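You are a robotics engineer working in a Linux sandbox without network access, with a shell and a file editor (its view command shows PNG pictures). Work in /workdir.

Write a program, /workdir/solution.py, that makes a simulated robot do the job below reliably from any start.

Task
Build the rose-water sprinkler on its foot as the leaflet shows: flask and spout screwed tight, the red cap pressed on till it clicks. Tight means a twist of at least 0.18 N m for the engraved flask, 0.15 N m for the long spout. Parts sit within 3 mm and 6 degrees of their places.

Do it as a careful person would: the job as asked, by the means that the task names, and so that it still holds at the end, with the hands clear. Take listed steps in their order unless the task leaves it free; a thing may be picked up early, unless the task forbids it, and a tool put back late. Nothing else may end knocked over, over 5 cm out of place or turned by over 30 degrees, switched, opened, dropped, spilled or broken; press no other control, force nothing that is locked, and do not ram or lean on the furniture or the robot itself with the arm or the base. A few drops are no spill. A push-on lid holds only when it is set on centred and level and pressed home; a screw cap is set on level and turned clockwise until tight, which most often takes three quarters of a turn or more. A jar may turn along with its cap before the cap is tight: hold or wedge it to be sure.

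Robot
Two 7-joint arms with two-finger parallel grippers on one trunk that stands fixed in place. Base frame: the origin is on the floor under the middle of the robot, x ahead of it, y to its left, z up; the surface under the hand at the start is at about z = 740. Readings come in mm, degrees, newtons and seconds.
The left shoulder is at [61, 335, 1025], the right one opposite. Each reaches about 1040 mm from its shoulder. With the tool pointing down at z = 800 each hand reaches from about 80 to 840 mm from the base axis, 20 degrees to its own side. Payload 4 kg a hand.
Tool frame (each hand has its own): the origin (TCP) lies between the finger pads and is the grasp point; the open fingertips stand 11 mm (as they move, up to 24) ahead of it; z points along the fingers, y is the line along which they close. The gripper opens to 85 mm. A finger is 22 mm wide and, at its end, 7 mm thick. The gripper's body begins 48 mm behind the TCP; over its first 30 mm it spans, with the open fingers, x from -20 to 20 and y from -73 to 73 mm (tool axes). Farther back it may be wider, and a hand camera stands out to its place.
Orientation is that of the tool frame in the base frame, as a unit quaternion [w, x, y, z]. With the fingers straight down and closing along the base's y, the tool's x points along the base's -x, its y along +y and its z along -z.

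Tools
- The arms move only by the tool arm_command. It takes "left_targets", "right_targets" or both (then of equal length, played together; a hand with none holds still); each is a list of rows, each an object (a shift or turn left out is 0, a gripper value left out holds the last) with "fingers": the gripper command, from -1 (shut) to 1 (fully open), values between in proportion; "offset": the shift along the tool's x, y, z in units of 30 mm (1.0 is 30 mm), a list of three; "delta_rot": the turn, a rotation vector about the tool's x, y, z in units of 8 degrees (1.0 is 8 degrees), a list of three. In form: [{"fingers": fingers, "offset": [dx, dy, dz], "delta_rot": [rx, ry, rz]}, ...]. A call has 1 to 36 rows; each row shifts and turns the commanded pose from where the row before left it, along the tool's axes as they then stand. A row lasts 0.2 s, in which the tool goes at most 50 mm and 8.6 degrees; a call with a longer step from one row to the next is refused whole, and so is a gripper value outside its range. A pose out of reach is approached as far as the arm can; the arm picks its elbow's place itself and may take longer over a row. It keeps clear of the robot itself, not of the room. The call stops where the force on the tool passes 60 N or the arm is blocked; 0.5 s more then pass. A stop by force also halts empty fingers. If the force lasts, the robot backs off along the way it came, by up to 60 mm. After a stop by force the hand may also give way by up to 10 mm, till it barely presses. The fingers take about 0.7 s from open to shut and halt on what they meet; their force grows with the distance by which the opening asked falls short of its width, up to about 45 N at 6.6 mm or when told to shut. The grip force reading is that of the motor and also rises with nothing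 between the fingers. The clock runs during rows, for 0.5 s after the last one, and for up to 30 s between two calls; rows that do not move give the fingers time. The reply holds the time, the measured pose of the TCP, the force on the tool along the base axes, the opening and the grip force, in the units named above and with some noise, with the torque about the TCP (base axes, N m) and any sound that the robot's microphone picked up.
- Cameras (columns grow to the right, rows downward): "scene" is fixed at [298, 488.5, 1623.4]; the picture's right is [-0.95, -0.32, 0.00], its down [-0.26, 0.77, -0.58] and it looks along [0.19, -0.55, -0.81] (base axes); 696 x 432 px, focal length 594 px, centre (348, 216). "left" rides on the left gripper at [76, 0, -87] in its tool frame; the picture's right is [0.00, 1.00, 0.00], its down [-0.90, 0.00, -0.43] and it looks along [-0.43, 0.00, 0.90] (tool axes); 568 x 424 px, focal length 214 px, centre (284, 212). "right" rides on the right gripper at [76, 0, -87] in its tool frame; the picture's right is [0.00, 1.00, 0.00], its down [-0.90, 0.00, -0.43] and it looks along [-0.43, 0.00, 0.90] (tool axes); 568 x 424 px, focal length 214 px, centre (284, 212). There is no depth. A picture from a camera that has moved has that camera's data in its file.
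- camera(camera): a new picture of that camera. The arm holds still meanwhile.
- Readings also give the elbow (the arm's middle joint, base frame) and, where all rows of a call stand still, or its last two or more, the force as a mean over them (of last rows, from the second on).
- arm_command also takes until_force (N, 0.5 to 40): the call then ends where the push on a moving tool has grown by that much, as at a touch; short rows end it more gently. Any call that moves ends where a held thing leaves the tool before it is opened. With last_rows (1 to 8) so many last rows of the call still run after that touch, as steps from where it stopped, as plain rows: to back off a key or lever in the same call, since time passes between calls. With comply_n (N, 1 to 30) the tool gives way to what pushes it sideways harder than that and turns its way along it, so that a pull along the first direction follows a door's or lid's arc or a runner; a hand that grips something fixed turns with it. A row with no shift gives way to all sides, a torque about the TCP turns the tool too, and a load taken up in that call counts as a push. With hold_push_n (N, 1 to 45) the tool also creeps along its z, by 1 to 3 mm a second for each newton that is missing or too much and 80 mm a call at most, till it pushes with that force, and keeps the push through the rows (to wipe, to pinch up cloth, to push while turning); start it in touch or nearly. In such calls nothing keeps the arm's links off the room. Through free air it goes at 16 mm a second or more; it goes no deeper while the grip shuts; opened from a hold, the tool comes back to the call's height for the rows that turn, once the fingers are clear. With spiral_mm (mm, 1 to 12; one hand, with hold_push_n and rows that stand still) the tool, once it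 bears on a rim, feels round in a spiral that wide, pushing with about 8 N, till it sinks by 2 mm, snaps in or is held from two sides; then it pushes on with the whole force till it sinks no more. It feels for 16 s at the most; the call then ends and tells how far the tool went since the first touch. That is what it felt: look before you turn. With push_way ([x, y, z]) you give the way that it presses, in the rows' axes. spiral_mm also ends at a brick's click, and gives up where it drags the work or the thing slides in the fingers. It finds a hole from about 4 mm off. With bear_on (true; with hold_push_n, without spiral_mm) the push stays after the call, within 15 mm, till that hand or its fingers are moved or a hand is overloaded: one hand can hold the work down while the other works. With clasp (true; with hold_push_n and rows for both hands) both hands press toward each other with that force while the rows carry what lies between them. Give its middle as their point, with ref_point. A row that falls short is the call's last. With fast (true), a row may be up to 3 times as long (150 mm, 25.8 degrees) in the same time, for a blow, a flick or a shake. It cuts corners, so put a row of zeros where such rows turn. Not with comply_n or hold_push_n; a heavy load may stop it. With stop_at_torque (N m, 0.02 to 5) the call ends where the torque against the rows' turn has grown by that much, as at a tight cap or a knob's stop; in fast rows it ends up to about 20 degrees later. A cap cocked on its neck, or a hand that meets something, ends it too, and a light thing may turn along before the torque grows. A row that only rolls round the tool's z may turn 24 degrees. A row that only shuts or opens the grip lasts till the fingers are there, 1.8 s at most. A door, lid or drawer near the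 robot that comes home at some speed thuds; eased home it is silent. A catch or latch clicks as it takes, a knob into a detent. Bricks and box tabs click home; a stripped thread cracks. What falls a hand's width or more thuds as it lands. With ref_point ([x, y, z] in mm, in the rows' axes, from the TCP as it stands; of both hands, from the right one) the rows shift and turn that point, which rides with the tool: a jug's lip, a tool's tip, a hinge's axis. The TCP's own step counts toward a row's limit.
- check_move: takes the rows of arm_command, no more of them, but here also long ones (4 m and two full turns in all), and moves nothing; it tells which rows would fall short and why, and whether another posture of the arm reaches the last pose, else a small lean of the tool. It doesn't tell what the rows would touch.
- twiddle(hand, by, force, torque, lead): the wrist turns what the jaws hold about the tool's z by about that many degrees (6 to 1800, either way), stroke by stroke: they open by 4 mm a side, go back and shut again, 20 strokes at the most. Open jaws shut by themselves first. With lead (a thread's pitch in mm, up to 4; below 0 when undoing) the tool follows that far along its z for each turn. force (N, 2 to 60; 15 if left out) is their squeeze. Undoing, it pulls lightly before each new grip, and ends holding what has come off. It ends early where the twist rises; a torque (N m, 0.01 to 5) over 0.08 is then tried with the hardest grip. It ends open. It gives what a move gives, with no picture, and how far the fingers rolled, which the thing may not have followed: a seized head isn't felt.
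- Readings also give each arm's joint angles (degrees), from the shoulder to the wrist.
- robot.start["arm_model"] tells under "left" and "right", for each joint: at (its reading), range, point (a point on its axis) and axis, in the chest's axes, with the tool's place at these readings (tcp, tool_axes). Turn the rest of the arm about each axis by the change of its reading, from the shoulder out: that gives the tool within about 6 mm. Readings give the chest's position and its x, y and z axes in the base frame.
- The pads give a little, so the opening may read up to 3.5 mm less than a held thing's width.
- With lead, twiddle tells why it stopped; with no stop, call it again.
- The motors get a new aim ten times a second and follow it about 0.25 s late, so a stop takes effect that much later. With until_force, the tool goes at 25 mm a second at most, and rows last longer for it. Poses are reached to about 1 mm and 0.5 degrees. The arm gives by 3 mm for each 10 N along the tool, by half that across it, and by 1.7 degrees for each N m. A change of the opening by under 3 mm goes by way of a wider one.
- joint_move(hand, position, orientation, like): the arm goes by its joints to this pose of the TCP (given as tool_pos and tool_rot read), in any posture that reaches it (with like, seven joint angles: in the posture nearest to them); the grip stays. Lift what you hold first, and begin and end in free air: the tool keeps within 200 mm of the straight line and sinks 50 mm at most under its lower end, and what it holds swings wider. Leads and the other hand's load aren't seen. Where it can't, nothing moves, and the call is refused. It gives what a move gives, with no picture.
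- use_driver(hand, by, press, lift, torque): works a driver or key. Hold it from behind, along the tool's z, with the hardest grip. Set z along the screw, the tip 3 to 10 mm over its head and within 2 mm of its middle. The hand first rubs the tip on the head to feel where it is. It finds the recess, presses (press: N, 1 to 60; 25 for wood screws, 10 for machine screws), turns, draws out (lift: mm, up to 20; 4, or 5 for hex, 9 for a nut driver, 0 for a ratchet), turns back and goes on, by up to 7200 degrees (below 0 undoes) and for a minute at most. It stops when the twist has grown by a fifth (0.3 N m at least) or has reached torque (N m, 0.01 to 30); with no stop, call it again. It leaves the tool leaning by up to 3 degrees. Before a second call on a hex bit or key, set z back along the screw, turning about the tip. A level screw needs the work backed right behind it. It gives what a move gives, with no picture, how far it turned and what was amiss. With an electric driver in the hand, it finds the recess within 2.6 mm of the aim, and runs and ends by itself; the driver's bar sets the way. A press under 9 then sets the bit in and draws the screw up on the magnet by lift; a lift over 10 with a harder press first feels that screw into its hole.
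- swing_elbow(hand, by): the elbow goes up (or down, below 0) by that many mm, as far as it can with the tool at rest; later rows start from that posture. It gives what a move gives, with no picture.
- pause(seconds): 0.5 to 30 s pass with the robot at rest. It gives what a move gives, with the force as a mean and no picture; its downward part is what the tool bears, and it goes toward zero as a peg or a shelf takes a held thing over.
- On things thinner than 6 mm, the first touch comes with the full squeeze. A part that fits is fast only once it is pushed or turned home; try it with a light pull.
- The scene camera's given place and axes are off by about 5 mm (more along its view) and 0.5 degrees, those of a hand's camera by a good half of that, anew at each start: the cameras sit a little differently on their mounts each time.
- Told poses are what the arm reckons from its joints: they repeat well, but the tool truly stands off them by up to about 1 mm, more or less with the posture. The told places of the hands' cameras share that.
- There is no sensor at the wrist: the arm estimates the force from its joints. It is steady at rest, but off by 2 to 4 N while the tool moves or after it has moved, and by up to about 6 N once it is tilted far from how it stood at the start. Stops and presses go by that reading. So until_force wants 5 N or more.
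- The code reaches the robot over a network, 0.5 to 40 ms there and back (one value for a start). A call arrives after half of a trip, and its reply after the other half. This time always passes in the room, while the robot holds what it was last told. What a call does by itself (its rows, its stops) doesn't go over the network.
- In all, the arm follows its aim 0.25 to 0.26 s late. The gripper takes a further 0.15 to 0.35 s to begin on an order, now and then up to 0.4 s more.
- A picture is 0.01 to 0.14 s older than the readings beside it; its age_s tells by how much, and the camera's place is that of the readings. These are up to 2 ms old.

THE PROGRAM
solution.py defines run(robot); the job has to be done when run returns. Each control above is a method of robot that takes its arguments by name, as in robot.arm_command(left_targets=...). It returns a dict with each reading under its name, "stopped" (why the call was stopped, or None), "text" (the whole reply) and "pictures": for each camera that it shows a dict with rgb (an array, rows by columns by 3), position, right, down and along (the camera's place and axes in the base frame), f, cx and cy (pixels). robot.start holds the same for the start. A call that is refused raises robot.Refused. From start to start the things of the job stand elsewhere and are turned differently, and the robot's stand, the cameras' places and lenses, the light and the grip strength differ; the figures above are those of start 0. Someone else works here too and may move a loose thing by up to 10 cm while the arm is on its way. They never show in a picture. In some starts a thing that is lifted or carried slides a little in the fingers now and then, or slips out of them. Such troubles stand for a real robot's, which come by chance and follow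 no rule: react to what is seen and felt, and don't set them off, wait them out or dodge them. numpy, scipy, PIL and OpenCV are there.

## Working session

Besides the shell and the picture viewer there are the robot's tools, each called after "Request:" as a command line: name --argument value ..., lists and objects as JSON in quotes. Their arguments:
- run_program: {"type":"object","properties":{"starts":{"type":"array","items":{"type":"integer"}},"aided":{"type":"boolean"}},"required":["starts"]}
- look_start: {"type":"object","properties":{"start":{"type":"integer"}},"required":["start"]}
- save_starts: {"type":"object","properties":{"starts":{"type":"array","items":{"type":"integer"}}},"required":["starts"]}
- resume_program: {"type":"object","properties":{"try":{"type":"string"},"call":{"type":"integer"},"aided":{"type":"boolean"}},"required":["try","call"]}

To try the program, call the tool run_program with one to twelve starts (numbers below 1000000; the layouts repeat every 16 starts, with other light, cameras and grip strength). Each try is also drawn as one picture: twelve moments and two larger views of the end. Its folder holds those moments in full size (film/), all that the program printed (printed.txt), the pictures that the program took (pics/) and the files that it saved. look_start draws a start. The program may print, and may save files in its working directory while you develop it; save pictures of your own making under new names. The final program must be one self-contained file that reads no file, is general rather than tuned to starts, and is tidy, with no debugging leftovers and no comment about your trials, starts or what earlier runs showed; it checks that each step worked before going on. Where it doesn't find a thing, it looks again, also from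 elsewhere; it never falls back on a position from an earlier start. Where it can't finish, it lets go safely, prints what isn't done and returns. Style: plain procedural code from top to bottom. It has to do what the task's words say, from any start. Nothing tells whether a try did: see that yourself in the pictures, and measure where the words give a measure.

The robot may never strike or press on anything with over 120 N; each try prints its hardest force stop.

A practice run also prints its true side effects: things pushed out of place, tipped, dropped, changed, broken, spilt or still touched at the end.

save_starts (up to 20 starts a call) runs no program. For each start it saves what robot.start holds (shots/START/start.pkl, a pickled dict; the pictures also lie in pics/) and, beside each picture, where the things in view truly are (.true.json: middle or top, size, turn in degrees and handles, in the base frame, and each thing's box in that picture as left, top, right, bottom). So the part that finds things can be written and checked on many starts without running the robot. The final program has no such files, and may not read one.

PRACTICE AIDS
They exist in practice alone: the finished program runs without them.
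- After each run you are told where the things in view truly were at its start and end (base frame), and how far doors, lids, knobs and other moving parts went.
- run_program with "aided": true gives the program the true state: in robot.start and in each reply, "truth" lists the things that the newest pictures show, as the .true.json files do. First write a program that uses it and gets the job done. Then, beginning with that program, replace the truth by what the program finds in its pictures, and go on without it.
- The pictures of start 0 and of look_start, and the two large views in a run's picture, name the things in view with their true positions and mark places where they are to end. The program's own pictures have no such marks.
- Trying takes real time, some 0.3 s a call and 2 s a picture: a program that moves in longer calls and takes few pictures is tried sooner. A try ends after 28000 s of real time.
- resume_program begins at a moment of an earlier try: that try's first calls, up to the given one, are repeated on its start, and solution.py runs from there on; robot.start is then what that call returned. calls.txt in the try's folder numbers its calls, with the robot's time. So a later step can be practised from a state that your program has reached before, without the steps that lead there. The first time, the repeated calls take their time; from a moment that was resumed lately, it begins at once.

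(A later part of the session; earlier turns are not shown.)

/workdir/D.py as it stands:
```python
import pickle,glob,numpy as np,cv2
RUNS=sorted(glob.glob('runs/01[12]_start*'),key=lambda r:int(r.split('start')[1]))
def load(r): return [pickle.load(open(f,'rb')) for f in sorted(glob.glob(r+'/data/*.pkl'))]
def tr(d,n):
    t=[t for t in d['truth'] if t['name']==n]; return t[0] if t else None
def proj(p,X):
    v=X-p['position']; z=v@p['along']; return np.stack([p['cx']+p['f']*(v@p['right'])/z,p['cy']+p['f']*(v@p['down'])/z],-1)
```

```bash
cd /workdir; cat src/f_handle.py
```

```text
# ---------------------------------------------------------------- choosing grips

# A hold is a part's place and frame in the tool's frame. Goals are places and frames that a part may be taken to.

def new_hold(part, slant, bite, aside=0.0, waist=None):
    """The part slanted about the closing line, with its waist bite behind the fingertips and aside of their middle."""
    frame = turn([0, 1, 0], slant) @ DOWN
    contact = np.array([aside, 0, tip_reach(part.width) - bite])
    return SimpleNamespace(place=contact - (waist or part.waist) * frame[:, 2], frame=frame)


def tool_poses(hold, places, frames):
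    """Where the tool is when the part in that hold has those places and frames."""
    axes = frames @ hold.frame.T
    return places - axes @ hold.place, axes


def loaded_points(part, hold):
    """Points over the hand and the part that it holds, which may touch the ground."""
    points = hold.place + part_points(part) @ hold.frame.T
    return np.vstack([hand_points(part.width + 16, part.width), np.c_[points, np.full(len(points), -1.0)]])


def stack_goals(job, part):
    frames = board_frame(job.board)[1] @ turn(UP, np.arange(0, 360, 15))
    places = np.tile(stack_pose(job, part.seat).place, (len(frames), 1))
    return SimpleNamespace(places=places, frames=frames, costs=np.zeros(len(frames)), lift=35, pitch=100, on_stack=True)


def board_goals(job, part, leans):
    """Ways to set a part down on the board at one of those leans."""
    middle, axes = board_frame(job.board)
    spots = middle + [axes[:, :2] @ (x, y) for x in (-70, -20, 30, 70) for y in range(-210, 211, 60) if np.hypot(x, y) > 110]
    frames = np.array([turn(UP, yaw) @ turn([0, 1, 0], lean) for yaw in range(0, 360, 20) for lean in leans])
    bases = -part.core * frames[:, :, 2]
    bases[:, 2] = -(frames[:, 2] @ part_points(part).T).min(1)
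    ways = np.linalg.norm(spots - job.loose[part.name].place, axis=1)
    costs = (ways[:, None] / 150 + np.tile(np.abs(leans) * (2 / part.steady + 0.1), 18)).ravel()
    return SimpleNamespace(places=(spots[:, None] + bases).reshape(-1, 3), frames=np.tile(frames, (len(spots), 1, 1)),
                           costs=costs, lift=20, pitch=72, on_stack=False)


def standing_goals(job, part):
    return board_goals(job, part, np.array([0, -1, 1, -0.5, 0.5]) * part.steady)


def lying_goals(job, hand, part, maps):
    """Ways to lay a part down so that the hand can come at it from its top end."""
    lean = 115 if part is FLASK else 90
    goals = board_goals(job, part, [lean, -lean])
    points = hand_points(part.width + 16, part.width)
    holds = [new_hold(part, slant, -4) for slant in (lean - 58, 58 - lean)]
    goals.costs += np.min([pose_costs(job, hand, *tool_poses(hold, goals.places, goals.frames @ turn(UP, spin)), maps, points, 40)
                           for hold in holds for spin in (0.0, 180.0)], axis=0) - goals.costs.min()
    return goals


def goal_costs(job, hand, part, hold, goals, maps, joints):
    """How awkward it is to take the part in that hold to each of the goals, from those joint angles."""
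    places, axes = tool_poses(hold, goals.places, goals.frames)
    pitches = angle_between(axes[..., 2], -UP)
    costs = np.where(pitches < goals.pitch, goals.costs + (pitches / 30) ** 2, np.inf)
    possible = np.isfinite(costs)
    if possible.any():
        costs[possible] += pose_costs(job, hand, places[possible], axes[possible], maps, loaded_points(part, hold), goals.lift, joints)
    return costs


def grips_on(job, hand, part, pose):
    """The holds in which the hand can take the loose part, each with the best tool pose for it and its cost."""
    upright = pose.axis[2] > 0.99
    frames = frame_about(pose.axis, UP + [1e-3, 0, 0]).T @ turn(UP, np.arange(0, 360, 15 if abs(pose.axis[2]) > 0.7 else 180))
    maps, points, grips = height_maps(job, without=part), hand_points(part.width + 16, part.width), []
    for slant in range(-30, 31, 10) if upright else range(-180, 180, 6):
        for share, aside in [(share, aside) for share in (1, 0.7, 0.45) for aside in (0, -5, 5)]:
            hold = new_hold(part, slant, part.bite * share, aside)
            places, axes = tool_poses(hold, pose.place, frames)
            pitches = angle_between(axes[..., 2], -UP)
            places, axes, pitches = (values[pitches < 70] for values in (places, axes, pitches))
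            if len(places):
                costs = pose_costs(job, hand, places, axes, maps, points, approach_height(part, pose))
                costs += (pitches / 30) ** 2 + 5 * (1 - share) + abs(aside) / 3 + upright * abs(slant) / 5
                costs += sum(5 * np.maximum(np.sum(axes * missed, axis=(1, 2)) / 2 - 0.5, 0) ** 3 for missed in job.missed_grips)
                best = costs.argmin()
                grips.append(SimpleNamespace(hold=hold, place=places[best], axes=axes[best], cost=costs[best]))
    return [grip for grip in grips if np.isfinite(grip.cost)]


def approach_height(part, pose):
    """How far above its grip the hand is clear of the part."""
    return max((part.height - part.waist) * pose.axis[2], 0) + part.radius * np.linalg.norm(pose.axis[:2]) + part.bite + 20


def plan_grip(job, hand, part):
    """The best grip on a loose part and the goals to take it to; None if there is none.

    An upright part, or the spout, goes straight to the stack. Any other is first stood up on the board,
    and where that can't be done in one go it is first laid down turned round.
    """
    pose = job.loose[part.name]
    grips, maps = grips_on(job, hand, part, pose), height_maps(job, without=part, stack=False)
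    upright = pose.axis[2] > 0.99
    for stage in range(1 if upright or part is CUP else 2):
        goals = (lying_goals(job, hand, part, maps) if stage else
                 stack_goals(job, part) if upright or part is SPOUT else standing_goals(job, part))
        grips.sort(key=lambda grip: grip.cost + (angle_between((goals.frames @ grip.hold.frame.T)[..., 2], -UP).min() / 30) ** 2)
        totals = []
        for grip in grips:
            joints = postures(job.arms[hand], grip.place[None], grip.axes[None], np.array(job.now[hand + "_joint angles"]))[0][0]
            totals.append(grip.cost + goal_costs(job, hand, part, grip.hold, goals, maps, joints).min())
            if np.isfinite(totals).sum() == 8:
                break
        log('plan', part.name, hand, 'stage', stage, 'grips', len(grips), np.array(totals)[:12])  #DEV
        if np.isfinite(totals).any():
            return grips[np.argmin(totals)], goals
    return None


# ---------------------------------------------------------------- handling the parts

def holding(job, hand, part):
    return job.now[hand + "_width"] > 0.4 * part.width


def held_pose(job, hand, hold):
    place, axes = tool_pose(job, hand)
    return SimpleNamespace(place=place + axes @ hold.place, axis=axes @ hold.frame[:, 2])


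def rise(job, hand, height):
    place, axes = job.aim[hand] or tool_pose(job, hand)
    return move(job, hand, place + height * UP, axes, step=20)


def let_go(job, hand, part, pose):
    """Opens the fingers and lifts them clear of the part in that pose."""
    set_fingers(job, hand, part.width + 16)
    rise(job, hand, approach_height(part, pose))


def correct_hold(job, hand, part, hold, view, way, shifts):
    """Shifts the hold along a way in the base frame to where the view shows the part's outline best."""
    pose, unmasked = held_pose(job, hand, hold), SimpleNamespace(**{**vars(view), "open": np.ones_like(view.open)})
    poses = [SimpleNamespace(place=pose.place + shift * way, axis=pose.axis) for shift in shifts]
    matches = [outline_match(part, pose, unmasked, way) * colour_match(part, pose, [unmasked]) for pose in poses]
    shift = shifts[np.argmax(matches * (1 + 0.25 * np.exp(-shifts ** 2 / 4)) / (1 + (shifts / 30) ** 2))]
    hold.place = hold.place + shift * way @ tool_pose(job, hand)[1]
    log('hold', part.name, 'shift %.1f match %.2f' % (shift, max(matches)), 'now', hold.place, hold.frame[:, 2] * 57.3, 'true', true_hold(job, hand, part, hold), 'w', job.now[hand + '_width'])  #DEV


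def pick_up(job, hand, part, grip):
    """Grips the loose part and lifts it. True if the fingers shut on it."""
    pose = job.loose[part.name]
    set_fingers(job, hand, part.width + 16)
    over = grip.place + approach_height(part, pose) * UP
    if travel(job, hand, over, grip.axes, height_maps(job), hand_points(part.width + 16)):
        move(job, hand, grip.place, grip.axes, step=5, until_force=8)
        if tool_pose(job, hand)[0][2] < grip.place[2] + 2.5 and abs(set_fingers(job, hand, 0) - part.width) < 5:
            log('gripped', part.name, job.now[hand + '_width'], job.now[hand + '_finger_force'], 'pitch %.0f' % angle_between(grip.axes[:, 2], -UP), job.now['time'])  #DEV
            view = take_view(job, hand)
            correct_hold(job, hand, part, grip.hold, view, unit(np.cross(UP, grip.axes[:, 1])), np.arange(-8, 8, 0.4))
            correct_hold(job, hand, part, grip.hold, view, grip.axes[:, 1], np.arange(-1.2, 1.3, 0.2))
            rise(job, hand, 25)
            return True
        log('missed', part.name, tool_pose(job, hand)[0] - grip.place, job.now[hand + '_width'], job.now['stopped'])  #DEV
        let_go(job, hand, part, pose)
    job.missed_grips.append(grip.axes)
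    return False


def carry(job, hand, part, hold, goals):
    """Carries the held part to just over one of the best goals, low and gently if it can. True if it is still held there."""
    costs = goal_costs(job, hand, part, hold, goals, height_maps(job, without=part, stack=not goals.on_stack),
                       job.now[hand + "_joint angles"])
    best = [i for i in costs.argsort()[:16] if np.isfinite(costs[i])]
    if not best or not holding(job, hand, part):
        return False
    maps, points = height_maps(job, without=part), loaded_points(part, hold)
    ends = list(zip(*tool_poses(hold, goals.places[best] + goals.lift * UP, goals.frames[best])))
    ways = [low_way(job, hand, place, axes, maps, points) for place, axes in ends]
    cost, way = ways[np.argmin(costs[best] + [cost for cost, _ in ways])]
    log('carry', part.name, 'way cost %.1f' % cost, 'top', max([p[2] for p, _ in way], default=0), 'to', way[-1][0] if way else None)  #DEV
    arrived = bool(way) and follow(job, hand, way, 18)
    for place, axes in ends:
        if arrived or not holding(job, hand, part):
            break
        arrived = travel(job, hand, place, axes, maps, points)
    return arrived and holding(job, hand, part)


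def put_down(job, hand, part, hold, goals):
    """Sets the held part down on the board at one of the goals, or else right where it is, and notes where to look for it."""
    carry(job, hand, part, hold, goals)
    if holding(job, hand, part):
        place, axes = tool_pose(job, hand)
        move(job, hand, place + (TABLE_Z - core_of(part, held_pose(job, hand, hold))[2]) * UP, axes, step=2.5, until_force=6)
    pose = held_pose(job, hand, hold)
    log('put down' if holding(job, hand, part) else 'LOST', part.name, pose, job.now['stopped'], extra(job.now))  #DEV
    job.loose[part.name] = pose if holding(job, hand, part) else rested(job, part, core_of(part, pose))
    job.loose[part.name].merit = 0
    if np.linalg.norm(core_of(part, pose)[:2] - job.board[:2]) < 40:
        del job.loose[part.name]
    let_go(job, hand, part, pose)


def turn_over(job, hand, hold):
    """Passes the upturned cup to the other hand, which takes it from its open side and stands it on the board."""
    other, other_hold, flip = other_hand(hand), new_hold(CUP, 0, 7), turn(unit([1, 1, 0]), 180)
    maps, points = height_maps(job, without=CUP), hand_points(CUP.width + 16)
    spots = [(x, y, BOARD_Z + height) for x in (400, 480, 560) for y in (-50, 50) for height in (130, 180, 240)]
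    frames = [turn(UP, yaw) @ turn([1, 0, 0], -90 * job.arms[hand].side) @ turn(UP, roll)
              for yaw in (-25, 0, 25) for roll in range(0, 360, 30)]
    places, frames = np.repeat(spots, len(frames), 0), np.tile(frames, (len(spots), 1, 1))
    ends, turns = tool_poses(other_hold, places + CUP.height * frames[..., 2], frames @ flip)
    costs = sum(pose_costs(job, other, ends - back * turns[..., 2], turns, maps, points + [0, 0, 0, 25]) for back in (0, 60))
    goals = SimpleNamespace(places=places, frames=frames, costs=costs / 2 + places[:, 2] / 40, lift=0, pitch=100, on_stack=False)
    if carry(job, hand, CUP, hold, goals):
        pose = held_pose(job, hand, hold)
        place, axes = tool_poses(other_hold, pose.place + CUP.height * pose.axis, tool_pose(job, hand)[1] @ hold.frame @ flip)
        set_fingers(job, other, CUP.width + 16)
        if travel(job, other, place - 60 * axes[:, 2], axes, maps, points):
            if move(job, other, place, axes, step=5, until_force=8) and abs(set_fingers(job, other, 0) - CUP.width) < 5:
                hand, other, hold = other, hand, other_hold
            log('handed', hand, job.now['left_width'], job.now['right_width'], job.now['left_force'], job.now['right_force'])  #DEV
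            set_fingers(job, other, CUP.width + 16)
            place, axes = tool_pose(job, other)
            move(job, other, place - 60 * axes[:, 2])
        work_with(job, hand)
    put_down(job, hand, CUP, hold, standing_goals(job, CUP))


def find_stud(job, hand, part, view):
    """Where the view shows the top of the stud that a part goes onto."""
    refit_board(job, hand, view)
    bearer = {RING.name: FLASK, SPOUT.name: FLASK, CAP.name: SPOUT}.get(part.name)
    stud = stack_pose(job, part.stud).place
    if bearer is None:
        return stud
    pose = fit_pose(bearer, stack_pose(job, bearer.seat), [view], (6, 4, 3, 2, 2), 0.5, 0.2)
    seen = pose.place + bearer.height * pose.axis
    log('   stud', (seen - stud) @ tool_pose(job, hand)[1], '%.2f' % pose.support)  #DEV
    return seen if pose.support > 0.3 and np.linalg.norm(seen - stud) < 5 else stud


def set_on(job, hand, part, hold):
    """Lowers the held part onto its stud and keeps hold of it; where it meets the rim, it tries a little aside. True if it went on."""
    if not carry(job, hand, part, hold, stack_goals(job, part)):
        return False
    hover, axes = job.aim[hand]
    across = np.array([unit(np.cross(UP, axes[:, 1])), axes[:, 1]])
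    depth = part.stud - part.seat - part.proud
    for aside in TRIES_ASIDE:
        view = take_view(job, hand)
        correct_hold(job, hand, part, hold, view, -UP, np.arange(-6, 20, 0.4))
        touch = find_stud(job, hand, part, view) + aside @ across - axes @ hold.place
        move(job, hand, touch + 4 * UP, axes, step=10)
        move(job, hand, touch - (depth + 5) * UP, axes, step=2.5, until_force=6)
        log('lowered', part.name, aside, 'above rest %.1f' % (tool_pose(job, hand)[0][2] - touch[2] + depth), job.now[hand + '_force'], job.clicked, job.now['stopped'] is not None)  #DEV
        if holding(job, hand, part) and tool_pose(job, hand)[0][2] < touch[2] - max(depth / 2, depth - 5):
            return True
        if not move(job, hand, hover, axes, step=10) or not holding(job, hand, part):
            break
    return False


def press(job, hand, force):
    send(job, hand, [{}] * 5, hold_push_n=force, push_way=(-UP @ tool_pose(job, hand)[1]).tolist())
    log('press', force, tool_pose(job, hand)[0], job.now[hand + '_force'], extra(job.now))  #DEV


def deliver(job, hand, part, hold, goals):
    """Takes the held part to the goals and lets go. What does not go onto its stud is stood on the board."""
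    job.clicked = False
    if goals.on_stack and set_on(job, hand, part, hold):
        if part is CAP and not job.clicked:
            press(job, hand, 13)
        del job.loose[part.name]
        let_go(job, hand, part, stack_pose(job, part.seat))
    else:
        put_down(job, hand, part, hold, standing_goals(job, part) if goals.on_stack else goals)


# ---------------------------------------------------------------- fastening the parts

def reach_on_stack(job, hand, part, hold, opening, spin=0):
    """Brings the hand with that opening to a hold on a part of the stack, so that it can turn by spin from there."""
    goals, points, maps = stack_goals(job, part), hand_points(opening), height_maps(job, stack=False)
    places, axes = tool_poses(hold, goals.places, goals.frames)
    lift = max(BOARD_Z + part.seat + part.height + 50 - places[0, 2], 20)
    costs = pose_costs(job, hand, places, axes, maps, points, lift)
    costs += pose_costs(job, hand, *tool_poses(hold, goals.places, turn(UP, spin) @ goals.frames), maps, points)
    best = costs.argmin()
    set_fingers(job, hand, opening)
    if not np.isfinite(costs[best]) or not travel(job, hand, places[best] + lift * UP, axes[best], height_maps(job), points):
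        return False
    move(job, hand, places[best], axes[best], step=5, until_force=8)
    if tool_pose(job, hand)[0][2] < places[best, 2] + 2.5:
        return True
    rise(job, hand, lift)
    return False


def twiddle(job, hand, way, torque):
    """Turns what is between the jaws, clockwise or back, till something stops it. Returns how far, and what stopped it."""
    turned, job.aim[hand] = 0, None
    for _ in range(3):
        try:
            job.now = job.robot.twiddle(hand=hand, by=way * 1500, force=20, torque=torque, lead=way * THREAD_PITCH)
        except job.robot.Refused:
            break
        turned += abs(job.now["fingers rolled"])
        log('twiddle', tool_pose(job, hand)[0], job.now[hand + '_width'], extra(job.now))  #DEV
        if job.now["stopped"]:
            return turned, job.now["stopped"]
    return turned, ""


def screw_down(job, hand, part):
    """Screws the part that was set on down to its seat. True if it ran the length of its thread and came tight.

    Otherwise it is undone and set on anew.
    """
    hold = new_hold(part, 0, part.bite)
    if not reach_on_stack(job, hand, part, new_hold(part, 0, part.bite, waist=part.waist + part.proud), part.width + 16):
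        return False
    turned, stop = twiddle(job, hand, 1, part.torque)
    log('   turned', part.name, turned, true_turn(job, hand, part))  #DEV
    tight = "twist" in stop and turned > 0.75 * THREAD_TURN
    if not tight and "come off" in twiddle(job, hand, -1, 0.6)[1]:
        job.loose[part.name] = held_pose(job, hand, hold)
        set_fingers(job, hand, 0)
        rise(job, hand, 30)
        deliver(job, hand, part, hold, stack_goals(job, part))
    else:
        let_go(job, hand, part, stack_pose(job, part.seat))
    return tight


def tighten_by_base(job, hand, part):
    """Gives the spout its last turn by its wide base, as the fingers slip on its thin stem. True if they had it by the base."""
    if not reach_on_stack(job, hand, part, new_hold(part, 40, 7, waist=17), 45, -40):
        return False
    turned = abs(set_fingers(job, hand, 0) - 2 * part.radius) < 3
    log('bulb', job.now[hand + '_width'], job.now[hand + '_finger_force'])  #DEV
    if turned:
        rows = [{"delta_rot": list(-UP @ tool_pose(job, hand)[1] / 2)}] * 10
        turned = send(job, hand, rows, ref_point=[0, 0, tip_reach(part.width) - 7], stop_at_torque=1.0) or "torque" in job.now["stopped"]
        log('   stroke', job.now[hand + '_moment'], job.now[hand + '_force'], extra(job.now))  #DEV
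    set_fingers(job, hand, 45)
    log('   turned', true_turn(job, hand, SPOUT))  #DEV
    rise(job, hand, part.height + 15)
    return turned


def press_home(job, hand, part):
    """Presses on the cap with the shut fingertips. True if it clicked."""
    if reach_on_stack(job, hand, part, new_hold(part, 0, -3, waist=part.height + part.proud), 0):
        press(job, hand, 22)
        rise(job, hand, 40)
    return job.clicked


def fit_part(job, part, fastenings):
    """Finds a loose part, takes it to the stack and fastens it there in those steps. True once it is fast and seen in its place."""
    hand, swap, job.missed_grips = HANDS[0], False, []
    for attempt in range(20):
        if part.name in job.loose:
            hand = HANDS[int(job.loose[part.name].place[1] < 0) ^ swap]
            if not work_with(job, hand) or not confirm(job, hand, part):
                continue
            plan = plan_grip(job, hand, part)
            swap = plan is None and not swap
            if not plan or not pick_up(job, hand, part, plan[0]):
                continue
            if part is CUP and job.loose[part.name].upturned:
                turn_over(job, hand, plan[0].hold)
            else:
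                deliver(job, hand, part, plan[0].hold, plan[1])
        elif not work_with(job, hand) or not seen_on_stack(job, hand, part, part.seat + part.proud * (screw_down in fastenings)):
            search(job, part, attempt)
        elif not fastenings or part is CAP and job.clicked:
            return True
        elif fastenings[0](job, hand, part):
            fastenings = fastenings[1:]
    return False


def run(robot):
    job = SimpleNamespace(robot=robot, now=robot.start, aim=dict.fromkeys(HANDS), cameras={}, board=None,
                          arms={hand: read_arm(robot.start, hand) for hand in HANDS}, bare=np.zeros(MAP_SHAPE, np.float32),
                          loose={}, ruled_out=[], missed_grips=[], stack=[FOOT], clicked=False)
    missing = list(PARTS)
    begin(job)  #DEV
    if find_board(job):
        if all(survey(job, hand) for hand in HANDS):
            for part, fastenings in zip(PARTS, ([], [screw_down], [], [screw_down, tighten_by_base], [press_home])):
                log('=====', part.name, job.now['time'])  #DEV
                job.stack.append(part)
                if not fit_part(job, part, fastenings):
                    break
                missing.remove(part)
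        for hand in HANDS:
            park(job, hand)
    print("Not fitted: " + ", ".join(part.name for part in missing) if missing else "The sprinkler is built.")
```

```bash
cd /workdir; cat src/inject.py; cat L.sh stats.sh V.py t25.py
```

```text
# ---- DEV fault injection
_LAYOUTS = {0: {'fluted cup': [458.0, -109.0], 'engraved flask': [455.0, 191.0], 'blue ring': [350.0, 29.0], 'red cap': [419.0, 45.0], 'long spout': [565.0, -170.0]}, 1: {'fluted cup': [315.0, 208.0], 'engraved flask': [533.0, 40.0], 'blue ring': [417.0, -13.0], 'red cap': [341.0, -164.0], 'long spout': [465.0, -70.0]}, 2: {'fluted cup': [530.0, 239.0], 'engraved flask': [693.0, 134.0], 'blue ring': [594.0, -198.0], 'red cap': [691.0, -115.0], 'long spout': [565.0, -120.0]}, 3: {'fluted cup': [545.0, -4.0], 'engraved flask': [368.0, 157.0], 'blue ring': [511.0, 104.0], 'red cap': [382.0, -212.0], 'long spout': [515.0, -120.0]}, 4: {'fluted cup': [360.0, -142.0], 'engraved flask': [498.0, 75.0], 'blue ring': [511.0, -31.0], 'red cap': [593.0, -88.0], 'long spout': [465.0, -220.0]}, 5: {'fluted cup': [382.0, 253.0], 'engraved flask': [675.0, 75.0], 'blue ring': [538.0, -26.0], 'red cap': [525.0, -175.0], 'long spout': [515.0, -70.0]}, 6: {'fluted cup': [454.0, 81.0], 'engraved flask': [711.0, -14.0], 'blue ring': [619.0, -162.0], 'red cap': [467.0, -65.0], 'long spout': [615.0, -220.0]}, 7: {'fluted cup': [553.0, 143.0], 'engraved flask': [696.0, -213.0], 'blue ring': [668.0, -29.0], 'red cap': [425.0, -62.0], 'long spout': [565.0, -220.0]}, 8: {'fluted cup': [393.0, 168.0], 'engraved flask': [677.0, 85.0], 'blue ring': [336.0, -298.0], 'red cap': [419.0, 1.0], 'long spout': [515.0, -220.0]}, 9: {'fluted cup': [611.0, 30.0], 'engraved flask': [426.0, 170.0], 'blue ring': [574.0, -60.0], 'red cap':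 [490.0, -49.0], 'long spout': [565.0, -120.0]}, 10: {'fluted cup': [417.0, 272.0], 'engraved flask': [621.0, 234.0], 'blue ring': [450.0, -115.0], 'red cap': [397.0, 179.0], 'long spout': [565.0, -70.0]}, 11: {'fluted cup': [535.0, -158.0], 'engraved flask': [379.0, 146.0], 'blue ring': [375.0, -178.0], 'red cap': [363.0, -391.0], 'long spout': [515.0, -220.0]}, 12: {'fluted cup': [702.0, 75.0], 'engraved flask': [670.0, -1.0], 'blue ring': [467.0, -275.0], 'red cap': [554.0, -182.0], 'long spout': [615.0, -220.0]}, 13: {'fluted cup': [366.0, -102.0], 'engraved flask': [545.0, 63.0], 'blue ring': [549.0, -111.0], 'red cap': [348.0, 15.0], 'long spout': [515.0, -220.0]}, 14: {'fluted cup': [624.0, 31.0], 'engraved flask': [351.0, 54.0], 'blue ring': [505.0, -204.0], 'red cap': [603.0, -33.0], 'long spout': [515.0, -120.0]}, 15: {'fluted cup': [646.0, 139.0], 'engraved flask': [485.0, 114.0], 'blue ring': [663.0, -269.0], 'red cap': [706.0, -97.0], 'long spout': [615.0, -120.0]}}
_PLAN = {}
exec(PLANTEXT)
_F = set()
_begin, _carry, _shows, _twiddle, _press, _move = begin, carry, shows_flutes, twiddle, press, move
def begin(job):
    _begin(job)
    k = min(_LAYOUTS, key=lambda s: np.mean([np.linalg.norm(np.array(c) - _T[n]['centre'][:2]) for n, c in _LAYOUTS[s].items() if n in _T]))
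    _F.update(_PLAN.get(k, ())); log('INJECT', k, _F, _os.getcwd())
def _once(name):
    if name in _F: _F.discard(name); log('INJECTED', name); return True
def _drop(job, hand, part):
    set_fingers(job, hand, part.width + 12); job.now = job.robot.pause(seconds=1.5); set_fingers(job, hand, 0)
def carry(job, hand, part, hold, goals):
    short = part.name.split()[1]
    if _once('early ' + short):
        rise(job, hand, 15); _drop(job, hand, part); return False
    global follow
    if _once('mid ' + short):
        keep_follow = follow
        def follow(job, hand, poses, step, **o):
            return keep_follow(job, hand, poses[:15], step, **o)
        _carry(job, hand, part, hold, goals); follow = keep_follow
        _drop(job, hand, part); return False
    ok = _carry(job, hand, part, hold, goals)
    if ok and goals.on_stack and _once('late ' + short):
        move(job, hand, job.aim[hand][0] + [6, 5, 0]); _drop(job, hand, part); return False
    return ok
def shows_flutes(pose, views):
    if len(views) == 2 and np.linalg.norm(views[0].place - pose.place) < 230 and 'flip' in _F and _F_state['picking']: return True
    return _shows(pose, views)
_F_state = {'picking': False}
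_confirm, _turn_over = confirm, turn_over
def confirm(job, hand, part):
    _F_state['picking'] = True
    return _confirm(job, hand, part)
def turn_over(job, hand, hold):
    _once('flip'); return _turn_over(job, hand, hold)
def twiddle(job, hand, way, torque):
    if way > 0 and _once('undo ' + ('flask' if torque > 0.2 else 'spout')):
        job.aim[hand] = None
        job.now = job.robot.twiddle(hand=hand, by=400, force=20, torque=torque, lead=THREAD_PITCH); return 400, 'twist'
    return _twiddle(job, hand, way, torque)
def press(job, hand, force):
    if force < 15 and 'nopress' in _F: return
    return _press(job, hand, force)
#!/bin/bash
grep -v -E "^pic|peak|fits|^travel|   stopped|^noted|   board" runs/$1/log.txt | cut -c1-${2:-200}
#!/bin/bash
for r in runs/$1_start*; do
 echo "== ${r#*start}: $(tail -1 $r/printed.txt | cut -c1-30) | lowered $(grep '^lowered' $r/log.txt | sed -E 's/lowered [a-z]+ ([a-z]+) .*above rest ([-0-9.]+).*/\1:\2/' | tr '\n' ' ') | lost $(grep -c '^LOST' $r/log.txt) ref $(grep -c '^refused' $r/log.txt) noway $(grep -c '^no way' $r/log.txt) miss $(grep -c '^missed' $r/log.txt) | turned $(grep -E '^   turned [a-z]' $r/log.txt | awk '{print $4}' | tr '\n' ' ') | grip $(grep -m1 '^gripped' $r/log.txt | awk '{print $5}') | minstack $(grep '^on stack' $r/log.txt | sed -E 's/.*merit ([0-9.]+).*/\1/' | sort | head -2 | tr '\n' ' ')"
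done
import glob
from D import *
import sys
log=print; import os; GAM=float(os.environ.get("GAM",1))
for f in sorted(glob.glob('src/[a-z]_*.py')): exec(compile(open(f).read(),f,'exec'))
np.set_printoptions(precision=2,suppress=True,linewidth=200)
def mkjob(D):
    job=SimpleNamespace(cameras={d['hand']:SimpleNamespace(mount=np.zeros(6),gains=white_balance(d['pic'])) for d in D[:2]},ruled_out=[])
    return job
def mkview(job,d):
    h=d['hand']; x,y,z,w=Rotation.from_matrix(d['pose'][1]).as_quat()
    job.now={h+'_tool_pos':d['pose'][0],h+'_tool_rot':[w,x,y,z],h+'_width':d['width']}
    v=new_view(job,h,d['pic']); v.d=d; v.rgb=d['pic']['rgb']; return v
def calibrated(r):
    D=load(r); job=mkjob(D); V=[mkview(job,d) for d in D]
    b=search_board(V[:2]); job.boards={}
    for h in HANDS:
        job.boards[h],n=fit_board([v for v in V if v.d['hand']==h and v.d['tag']=='foot'],b,(14,8,4,2,2),True)
    return job,V
def tile(v,part,pose,half=60,size=280,text='',draw=True):
    c=project(v,pose.place+pose.axis*part.height/2); s=size/(2*half)
    M=np.array([[s,0,size/2-s*c[0]],[0,s,size/2-s*c[1]]])
    im=cv2.warpAffine(v.rgb[:,:,::-1],M,(size,size),flags=cv2.INTER_CUBIC)
    if draw:
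        q=project(v,pose.place+seen_shape(part,pose,v).points)*s+M[:,2]
        for x,y in q: cv2.circle(im,(int(x*16),int(y*16)),14,(0,255,0),-1,cv2.LINE_AA,4)
    cv2.putText(im,text,(3,12),0,.42,(0,255,255),1); return im
def sheet(ims,cols,out='v/a.png'):
    ims=list(ims)
    while len(ims)%cols: ims.append(ims[0]*0)
    cv2.imwrite(out,np.vstack([np.hstack(ims[i:i+cols]) for i in range(0,len(ims),cols)]))
BY={p.name:p for p in PARTS}
def load2(r):
    D=[]
    for f in sorted(glob.glob(r+'/data/*.pkl')):
        d=pickle.load(open(f,'rb')); d['n']=int(f[-7:-4]); D.append(d)
    return D
def view2(d):
    if 'rgb' not in d['pic']: d['pic']['rgb']=cv2.imdecode(d['pic']['png'],1)
    job=SimpleNamespace(cameras={d['hand']:d['camera']},board=d['board'],ruled_out=[],loose=d['loose'])
    v=mkview(job,d); return job,v
exec(open('V.py').read())
log=lambda *a:None
def closesets(pattern,name,test=lambda t:True,most=4):
    S=[]
    for r in sorted(glob.glob(pattern)):
        pics=[];k=0;last=None
        for l in open(r+'/log.txt'):
            if l.startswith('pic'): pics.append(int(l.split()[1]))
            if l.startswith('close %s 2'%name):
                ds=[pickle.load(open(r+'/data/%03d.pkl'%n,'rb')) for n in pics[-2:]]
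                t=tr(ds[-1],name); t0=tr(ds[0],name)
                if not t or not t0 or not test(t) or abs(np.array(t['centre'])-t0['centre']).max()>2: continue
                k=k+1 if last==t['centre'] else 1; last=t['centre']
                if k>most: continue
                jv=[view2(d) for d in ds]; S.append((r[-2:]+':%d'%pics[-1],jv[1][0],[v for _,v in jv],t))
    return S
if __name__=='__main__':
    ims=[]
    for part,pat,test,half in ((CUP,'runs/01[67]*',lambda t:t['tilt']>90,45),(SPOUT,'runs/017*',lambda t:t['tilt']>50,95),(FLASK,'runs/017_start77',lambda t:t['tilt']>50,75)):
        for name,job,vs,t in closesets(pat,part.name,test,1)[:4]:
            p=locate(job,part,vs)
            if p: ims+=[tile(v,part,p,half,260,name+' %.2f %.2f'%(colour_match(part,p,[v]),getattr(p,'support',0))) for v in vs]
    sheet(ims,6)
```

```bash
cd /workdir; cp -r src src_ctx6; cat t26.py t27.py t28.py | head -120; ./L.sh 017_start55 220 | head -60
```

```text
exec(open('t25.py').read().split("if __name__")[0])
rows=[];F=[]
for name,job,vs,t in closesets('runs/01[67]*',CUP.name,lambda t:t['tilt']>170,2)+closesets('runs/017_start[56]*',CUP.name,lambda t:t['tilt']<5,1)[:3]:
    c=np.array(t['centre']); up=t['tilt']<90
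    p=fit_pose(CUP,SimpleNamespace(place=c+(-6 if up else 6)*UP,axis=UP if up else -UP),vs,(4,2,2),0.5,0.5)
    for v in vs:
        around=turn(UP,np.arange(0,360,1.))[:,:,0]; rr=np.arange(4,26,.5)
        hh=np.interp(rr,[0,13,21,22],[12,12,12,12] if up else [12,11,3,0])
        mid=p.place+6*p.axis
        pts=mid+rr[:,None,None]*around+(hh-6)[:,None,None]*UP
        im=sample(v.rgb.astype(np.float32),project(v,pts))[:,:,::-1].astype(np.uint8); rows.append(cv2.resize(im,(720,66)))
        f=abs(np.fft.rfft(sample(v.tones[...,2],project(v,pts))))/360*1000
        print(name,t['tilt'],'%.2f'%judged(CUP,p,vs).merit,(mid-c),[ '%d:%.0f'%(12+f[k:k+6].mean(0)[12:30].argmax(),f[k:k+6].mean(0)[12:30].max()) for k in (12,18,24,30,36)])
sheet(rows,2)
exec(open('t25.py').read().split("if __name__")[0])
rows=[]
for name,job,vs,t in closesets('runs/017*',SPOUT.name,lambda t:t['tilt']>50,2)[:4]:
    p=locate(job,SPOUT,vs); print(name,t['centre'],t['tilt'],p.place+54*p.axis,angle_between(p.axis,UP),p.merit)
    for v in vs:
        eye=camera_pose(v)[0]-(p.place+54*p.axis); side=unit(np.cross(p.axis,eye))
        zz,rr=np.meshgrid(np.arange(-6,116,1/6),np.arange(-17,17,1/6))
        im=sample(v.rgb.astype(np.float32),project(v,p.place+zz[...,None]*p.axis+rr[...,None]*side))[:,:,::-1].astype(np.uint8).copy()
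        for s in (1,-1): cv2.polylines(im,[np.c_[(SPOUT.profile[:,0]+6)*6,(17+s*SPOUT.profile[:,1])*6].astype(np.int32)],False,(0,255,0),1)
        cv2.putText(im,'%s view angle %.0f d %.0f'%(name,angle_between(unit(eye),p.axis),np.linalg.norm(eye)),(300,14),0,.45,(0,255,255)); rows.append(im)
sheet(rows,2)
exec(open('t25.py').read().split("if __name__")[0])
import time
for name,job,vs,t in closesets('runs/017*',SPOUT.name,lambda t:t['tilt']>50,3):
    p=locate(job,SPOUT,vs); c=np.array(t['centre'])
    d=lambda p:'%s t%.0f m%.2f'%((p.place+54*p.axis-c).round(1),angle_between(p.axis,UP)-t['tilt'],p.merit)
    ax=unit(p.axis*[1,1,0])*np.sin(np.radians(t['tilt']))+UP*np.cos(np.radians(t['tilt']))
    q=judged(SPOUT,fit_pose(SPOUT,SimpleNamespace(place=c-54*ax,axis=ax),vs,(3,2,2,2),15,4),vs)
    r=p
    for k in range(3): r=judged(SPOUT,fit_pose(SPOUT,r,vs,(8,5,3,2,2),30,20),vs)
    print(name,'now',d(p),'| from truth',d(q),'| more',d(r))
INJECT 7 set() /workdir/runs/017_start55
calibrated left [516.  -70.3  -0.   -0.2  -0. ] 102.25 [-1.1  1.   2.2 -0.   0.  -0. ]
   ribs [0.4 0.7 0.2]
   ribs [21.9 10.3 21.5]
   ribs [0.4 0.8]
calibrated right [515.6 -69.3   0.1  -0.2  -0. ] 104.0 [-0.8  0.4  4.1 -0.  -0.2 -0.1]
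   ribs [0.6 0.4 0.3]
   ribs [2.6 3.3 1.3]
   ribs [3.9 9.1 3.4]
   ribs [4.2 2.7]
===== fluted cup 94.0
   ribs [0.4 0.5]
   ribs [48.9 15.9]
   ribs [49.5]
   ribs [26.7]
close fluted cup 2 mid [553.5 143.  758. ] tilt 0 az 0 merit 0.89 TRUE [553.0, 143.0, 758.0] tilt 0
plan fluted cup left stage 0 grips 37 [3.2 4.7 4.9 4.9 5.9 6.4 6.3 7.1]
gripped fluted cup 44.8 38.2 pitch 0 134.4
hold fluted cup shift 0.0 match 0.66 now [ 0.  -0.  23.4] [  0.    0.  -57.3] true err [-0.2  0.2 -0.4] tilt 1 w 44.8
hold fluted cup shift 1.0 match 0.70 now [ 0.   1.  23.4] [  0.    0.  -57.3] true err [-0.2 -0.8 -0.4] tilt 1 w 44.8
carry fluted cup way cost 0.9 top 847.8 to [516.6 -69.8 844.4]
hold fluted cup shift -0.4 match 0.55 now [ 0.  1. 23.] [  0.    0.  -57.3] true err [-0.5  0.4 -0.6] tilt 5 w 44.4
lowered fluted cup [0. 0.] above rest 0.7 [-0.2, -0.5, 3.0] False True
on stack fluted cup miss 0.7 mid [516.5 -70.3 792.1] tilt 0 az -146 merit 0.57 TRUE [516.0, -70.0, 792.0] tilt 0
   ribs [1.6]
===== engraved flask 148.3
close engraved flask 2 mid [ 696.4 -212.4  766.8] tilt 97 az -1 merit 0.55 TRUE [696.0, -213.0, 767.0] tilt 97
plan engraved flask right stage 0 grips 95 [inf inf inf inf inf inf inf inf inf inf inf inf]
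plan engraved flask right stage 1 grips 95 [ 8.6  8.5  8.5  9.4  9.1 10.1 10.  10.2]
gripped engraved flask 57.0 38.3 pitch 11 180.1
hold engraved flask shift -0.8 match 0.25 now [-28.4   0.    1.5] [54.5  0.  17.7] true err [-0.2 -0.3  0.5] tilt 97 w 57.0
hold engraved flask shift -0.6 match 0.30 now [-28.4  -0.6   1.5] [54.5  0.  17.7] true err [-0.2  0.3  0.5] tilt 97 w 57.0
   short [ 7.9  0.3 10.4] 0.022694574655988037 
LOST engraved flask namespace(place=array([ 663.5, -210.7,  806.4]), axis=array([ 1. , -0. , -0.1])) None 
   short [ -6.6  -0.3 -10.9] 0.025551436530283106 
close engraved flask 2 mid [ 681.4 -183.6  765.8] tilt 100 az 6 merit 0.49 TRUE [681.0, -184.0, 765.0] tilt 101
plan engraved flask right stage 0 grips 88 [inf inf inf inf inf inf inf inf inf inf inf inf]
plan engraved flask right stage 1 grips 88 [ 9.3  9.3 10.5 10.6 10.8 10.8 11.  11. ]
gripped engraved flask 57.4 38.9 pitch 2 215.1
hold engraved flask shift -0.8 match 0.28 now [-29.2   0.    4.6] [56.   0.  11.9] true err [ 0.2 -0.8 -0.1] tilt 101 w 57.4
hold engraved flask shift -0.4 match 0.23 now [-29.2  -0.4   4.6] [56.   0.  11.9] true err [ 0.2 -0.4 -0.1] tilt 101 w 57.4
carry engraved flask way cost 0.1 top 812.2853511861312 to [ 585.4 -156.1  812.3]
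put down engraved flask namespace(place=array([ 591.2, -185.6,  794.1]), axis=array([-0.2,  0.9, -0.4])) stopped in row 10 (right hand): the force on the tool changed by as much as was asked; the commanded pose now lies 
close engraved flask 2 mid [ 586.9 -155.   777.6] tilt 101 az 98 merit 0.42 TRUE [586.0, -155.0, 777.0] tilt 101
plan engraved flask right stage 0 grips 217 [16.3 19.6  inf 17.6 16.2 18.4 17.1  inf 16.6 17.8]
gripped engraved flask 57.4 38.2 pitch 47 253.4
hold engraved flask shift -0.8 match 0.28 now [22.9 -0.  27.1] [-46.4   0.  -33.7] true err [ 0.1 -0.1  0.7] tilt 101 w 57.4
hold engraved flask shift -0.4 match 0.20 now [22.9 -0.4 27.1] [-46.4   0.  -33.7] true err [0.1 0.3 0.7] tilt 101 w 57.4
   short [0.6 5.7 6.4] 0.007737090894576401 
LOST engraved flask namespace(place=array([ 593.7, -187.8,  816.5]), axis=array([-0.1,  1. , -0.2])) None 
   short [-0.9 -4.9 -6.6] 0.005642696321621066 
close engraved flask 2 mid [ 582.7 -178.5  777.6] tilt 102 az 124 merit 0.43 TRUE [582.0, -179.0, 777.0] tilt 101
plan engraved flask right stage 0 grips 0 []
plan engraved flask right stage 1 grips 0 []
close engraved flask 2 mid [ 583.  -179.4  777.7] tilt 101 az 124 merit 0.43 TRUE [582.0, -179.0, 777.0] tilt 101
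plan engraved flask left stage 0 grips 0 []
plan engraved flask left stage 1 grips 0 []
close engraved flask 2 mid [ 582.8 -178.7  777.8] tilt 102 az 124 merit 0.46 TRUE [582.0, -179.0, 777.0] tilt 101
plan engraved flask right stage 0 grips 0 []
plan engraved flask right stage 1 grips 0 []
```

```bash
cd /workdir; ./L.sh 017_start66 200 | sed -n 1,60p; cat D.py
```

```text
INJECT 2 {'nopress'} /workdir/runs/017_start66
calibrated left [513.7  29.7   0.   -0.1   0.4] 97.75 [ 1.3 -1.4  1.3 -0.3 -0.  -0. ]
   ribs [0.8 9.1 0.2]
   ribs [24.6  5.6  6.6]
   ribs [6.6 1.  0.5]
   ribs [33.]
calibrated right [514.   31.3  -0.   -0.   -0.2] 108.5 [ 0.5  1.1 -1.7 -0.3  0.1  0. ]
   ribs [0.2 0.2 0.2]
   ribs [ 1.   0.9 29.8]
   ribs [3.4 1.  1.9]
   ribs [2.4 2.  1.4]
===== fluted cup 94.2
   ribs [0.8 0.8]
   ribs [106.7  19.8]
   ribs [15.6]
close fluted cup 2 mid [528.5 238.1 758. ] tilt 0 az 0 merit 0.74 TRUE [530.0, 239.0, 758.0] tilt 0
plan fluted cup left stage 0 grips 37 [3.1 4.6 4.8 4.8 5.9 6.3 6.3 6.9]
gripped fluted cup 44.1 28.6 pitch 0 134.0
hold fluted cup shift 0.0 match 0.33 now [ 0.   0.  23.4] [  0.    0.  -57.3] true err [ 0.4 -0.1 -0.4] tilt 0 w 44.1
hold fluted cup shift 1.0 match 0.43 now [-0.   1.  23.4] [  0.    0.  -57.3] true err [ 0.4 -1.1 -0.4] tilt 0 w 44.1
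carry fluted cup way cost 0.7 top 844.406858811078 to [514.6  29.9 844.4]
hold fluted cup shift 0.8 match 0.27 now [-0.   1.  24.2] [  0.    0.  -57.3] true err [ 0.4 -1.6 -1.1] tilt 0 w 44.1
lowered fluted cup [0. 0.] above rest -1.4 [-2.2, -1.4, 1.1] False True
on stack fluted cup miss 1.7 mid [514.5  27.3 792. ] tilt 0 az -119 merit 0.39 TRUE [515.0, 29.0, 792.0] tilt 0
   ribs [3.8]
===== engraved flask 148.0
close engraved flask 2 mid [692.2 132.9 768.6] tilt 86 az 0 merit 0.47 TRUE [693.0, 134.0, 769.0] tilt 85
plan engraved flask left stage 0 grips 151 [inf inf inf inf inf inf inf inf inf inf inf inf]
plan engraved flask left stage 1 grips 151 [ 8.8  8.8  9.9 10.3 10.3 10.4 10.4 10.5]
gripped engraved flask 56.3 28.6 pitch 22 171.8
hold engraved flask shift 0.4 match 0.19 now [-27.2  -0.    1.8] [54.5  0.  17.7] true err [ 0.4 -0.1  0.4] tilt 85 w 56.3
hold engraved flask shift 1.2 match 0.19 now [-27.2   1.2   1.8] [54.5  0.  17.7] true err [ 0.4 -1.3  0.4] tilt 85 w 56.3
carry engraved flask way cost 0.5 top 850.9 to [491.4 239.9 812.9]
put down engraved flask namespace(place=array([488.5, 212.6, 794. ]), axis=array([ 0.2,  0.9, -0.4])) stopped in row 10 (left hand): the force on the tool changed by as much as was asked; the commande
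close engraved flask 2 mid [495.1 249.2 773.3] tilt 118 az 81 merit 0.48 TRUE [496.0, 250.0, 775.0] tilt 118
plan engraved flask left stage 0 grips 375 [16.8 18.1 19.6 18.2  inf  inf 17.7  inf  inf 17.3  inf  inf]
gripped engraved flask 56.3 29.1 pitch 52 211.0
hold engraved flask shift -4.0 match 0.28 now [-29.    0.   25.6] [ 52.3   0.  -23.3] true err [ 1.9  1.  -4.9] tilt 118 w 56.3
hold engraved flask shift -0.4 match 0.31 now [-29.   -0.4  25.6] [ 52.3   0.  -23.3] true err [ 1.9  1.4 -4.9] tilt 118 w 56.3
carry engraved flask way cost 0.3 top 817.0334419047746 to [544.  250.6 809. ]
put down engraved flask namespace(place=array([541.5, 238.8, 748.2]), axis=array([ 0., -0.,  1.])) stopped in row 12 (left hand): the force on the tool changed by as much as was asked; the commanded p
close engraved flask 2 mid [542.2 242.1 792.5] tilt 0 az 0 merit 0.66 TRUE [543.0, 243.0, 792.0] tilt 0
plan engraved flask left stage 0 grips 63 [3.1 4.6 4.8 4.8 5.3 5.7 5.9 6.3]
gripped engraved flask 56.0 28.9 pitch 0 252.2
hold engraved flask shift 1.2 match 0.15 now [ 1.2  0.  39.6] [  0.    0.  -57.3] true err [-0.5  0.4 -0.8] tilt 0 w 56.0
hold engraved flask shift 1.2 match 0.31 now [ 1.2  1.2 39.6] [  0.    0.  -57.3] true err [-0.5 -0.8 -0.8] tilt 0 w 56.0
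carry engraved flask way cost 1.0 top 872.6328810002946 to [512.9  30.3 872.6]
hold engraved flask shift -5.6 match 0.32 now [ 1.2  1.2 34. ] [  0.    0.  -57.3] true err [-3.2 -1.   1.4] tilt 2 w 56.0
lowered engraved flask [0. 0.] above rest 6.7 [-1.9, -1.7, 2.8] False True
hold engraved flask shift 0.4 match 0.33 now [ 1.2  1.2 34.4] [  0.    0.  -57.3] true err [-3.1 -1.6  1.5] tilt 2 w 56.0
lowered engraved flask [1.6 0. ] above rest 6.1 [-2.5, -0.9, 1.4] False True
hold engraved flask shift 0.0 match 0.32 now [ 1.2  1.2 34.4] [  0.    0.  -57.3] true err [-3.2 -1.3  1. ] tilt 2 w 56.0
lowered engraved flask [-1.6  0. ] above rest 6.2 [-2.0, -2.3, 2.0] False True
hold engraved flask shift 0.0 match 0.29 now [ 1.2  1.2 34.4] [  0.    0.  -57.3] true err [-2.5 -0.7  0.8] tilt 1 w 56.0
lowered engraved flask [0.  1.6] above rest 6.2 [-2.2, 0.3, 0.4] False True
hold engraved flask shift 0.0 match 0.24 now [ 1.2  1.2 34.4] [  0.    0.  -57.3] true err [-2.7 -0.4  0.4] tilt 2 w 56.0
lowered engraved flask [ 0.  -1.6] above rest 6.4 [-0.4, -1.8, -0.3] False True
hold engraved flask shift 0.0 match 0.31 now [ 1.2  1.2 34.4] [  0.    0.  -57.3] true err [-3.2 -0.9  0.9] tilt 2 w 56.0
lowered engraved flask [0. 0.] above rest 6.2 [1.4, -2.4, -0.1] False True
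hold engraved flask shift 0.0 match 0.32 now [ 1.2  1.2 34.4] [  0.    0.  -57.3] true err [-2.8 -1.1  0.6] tilt 2 w 56.0
import pickle,glob,numpy as np,cv2
RUNS=sorted(glob.glob('runs/01[12]_start*'),key=lambda r:int(r.split('start')[1]))
def load(r): return [pickle.load(open(f,'rb')) for f in sorted(glob.glob(r+'/data/*.pkl'))]
def tr(d,n):
    t=[t for t in d['truth'] if t['name']==n]; return t[0] if t else None
def proj(p,X):
    v=X-p['position']; z=v@p['along']; return np.stack([p['cx']+p['f']*(v@p['right'])/z,p['cy']+p['f']*(v@p['down'])/z],-1)
```

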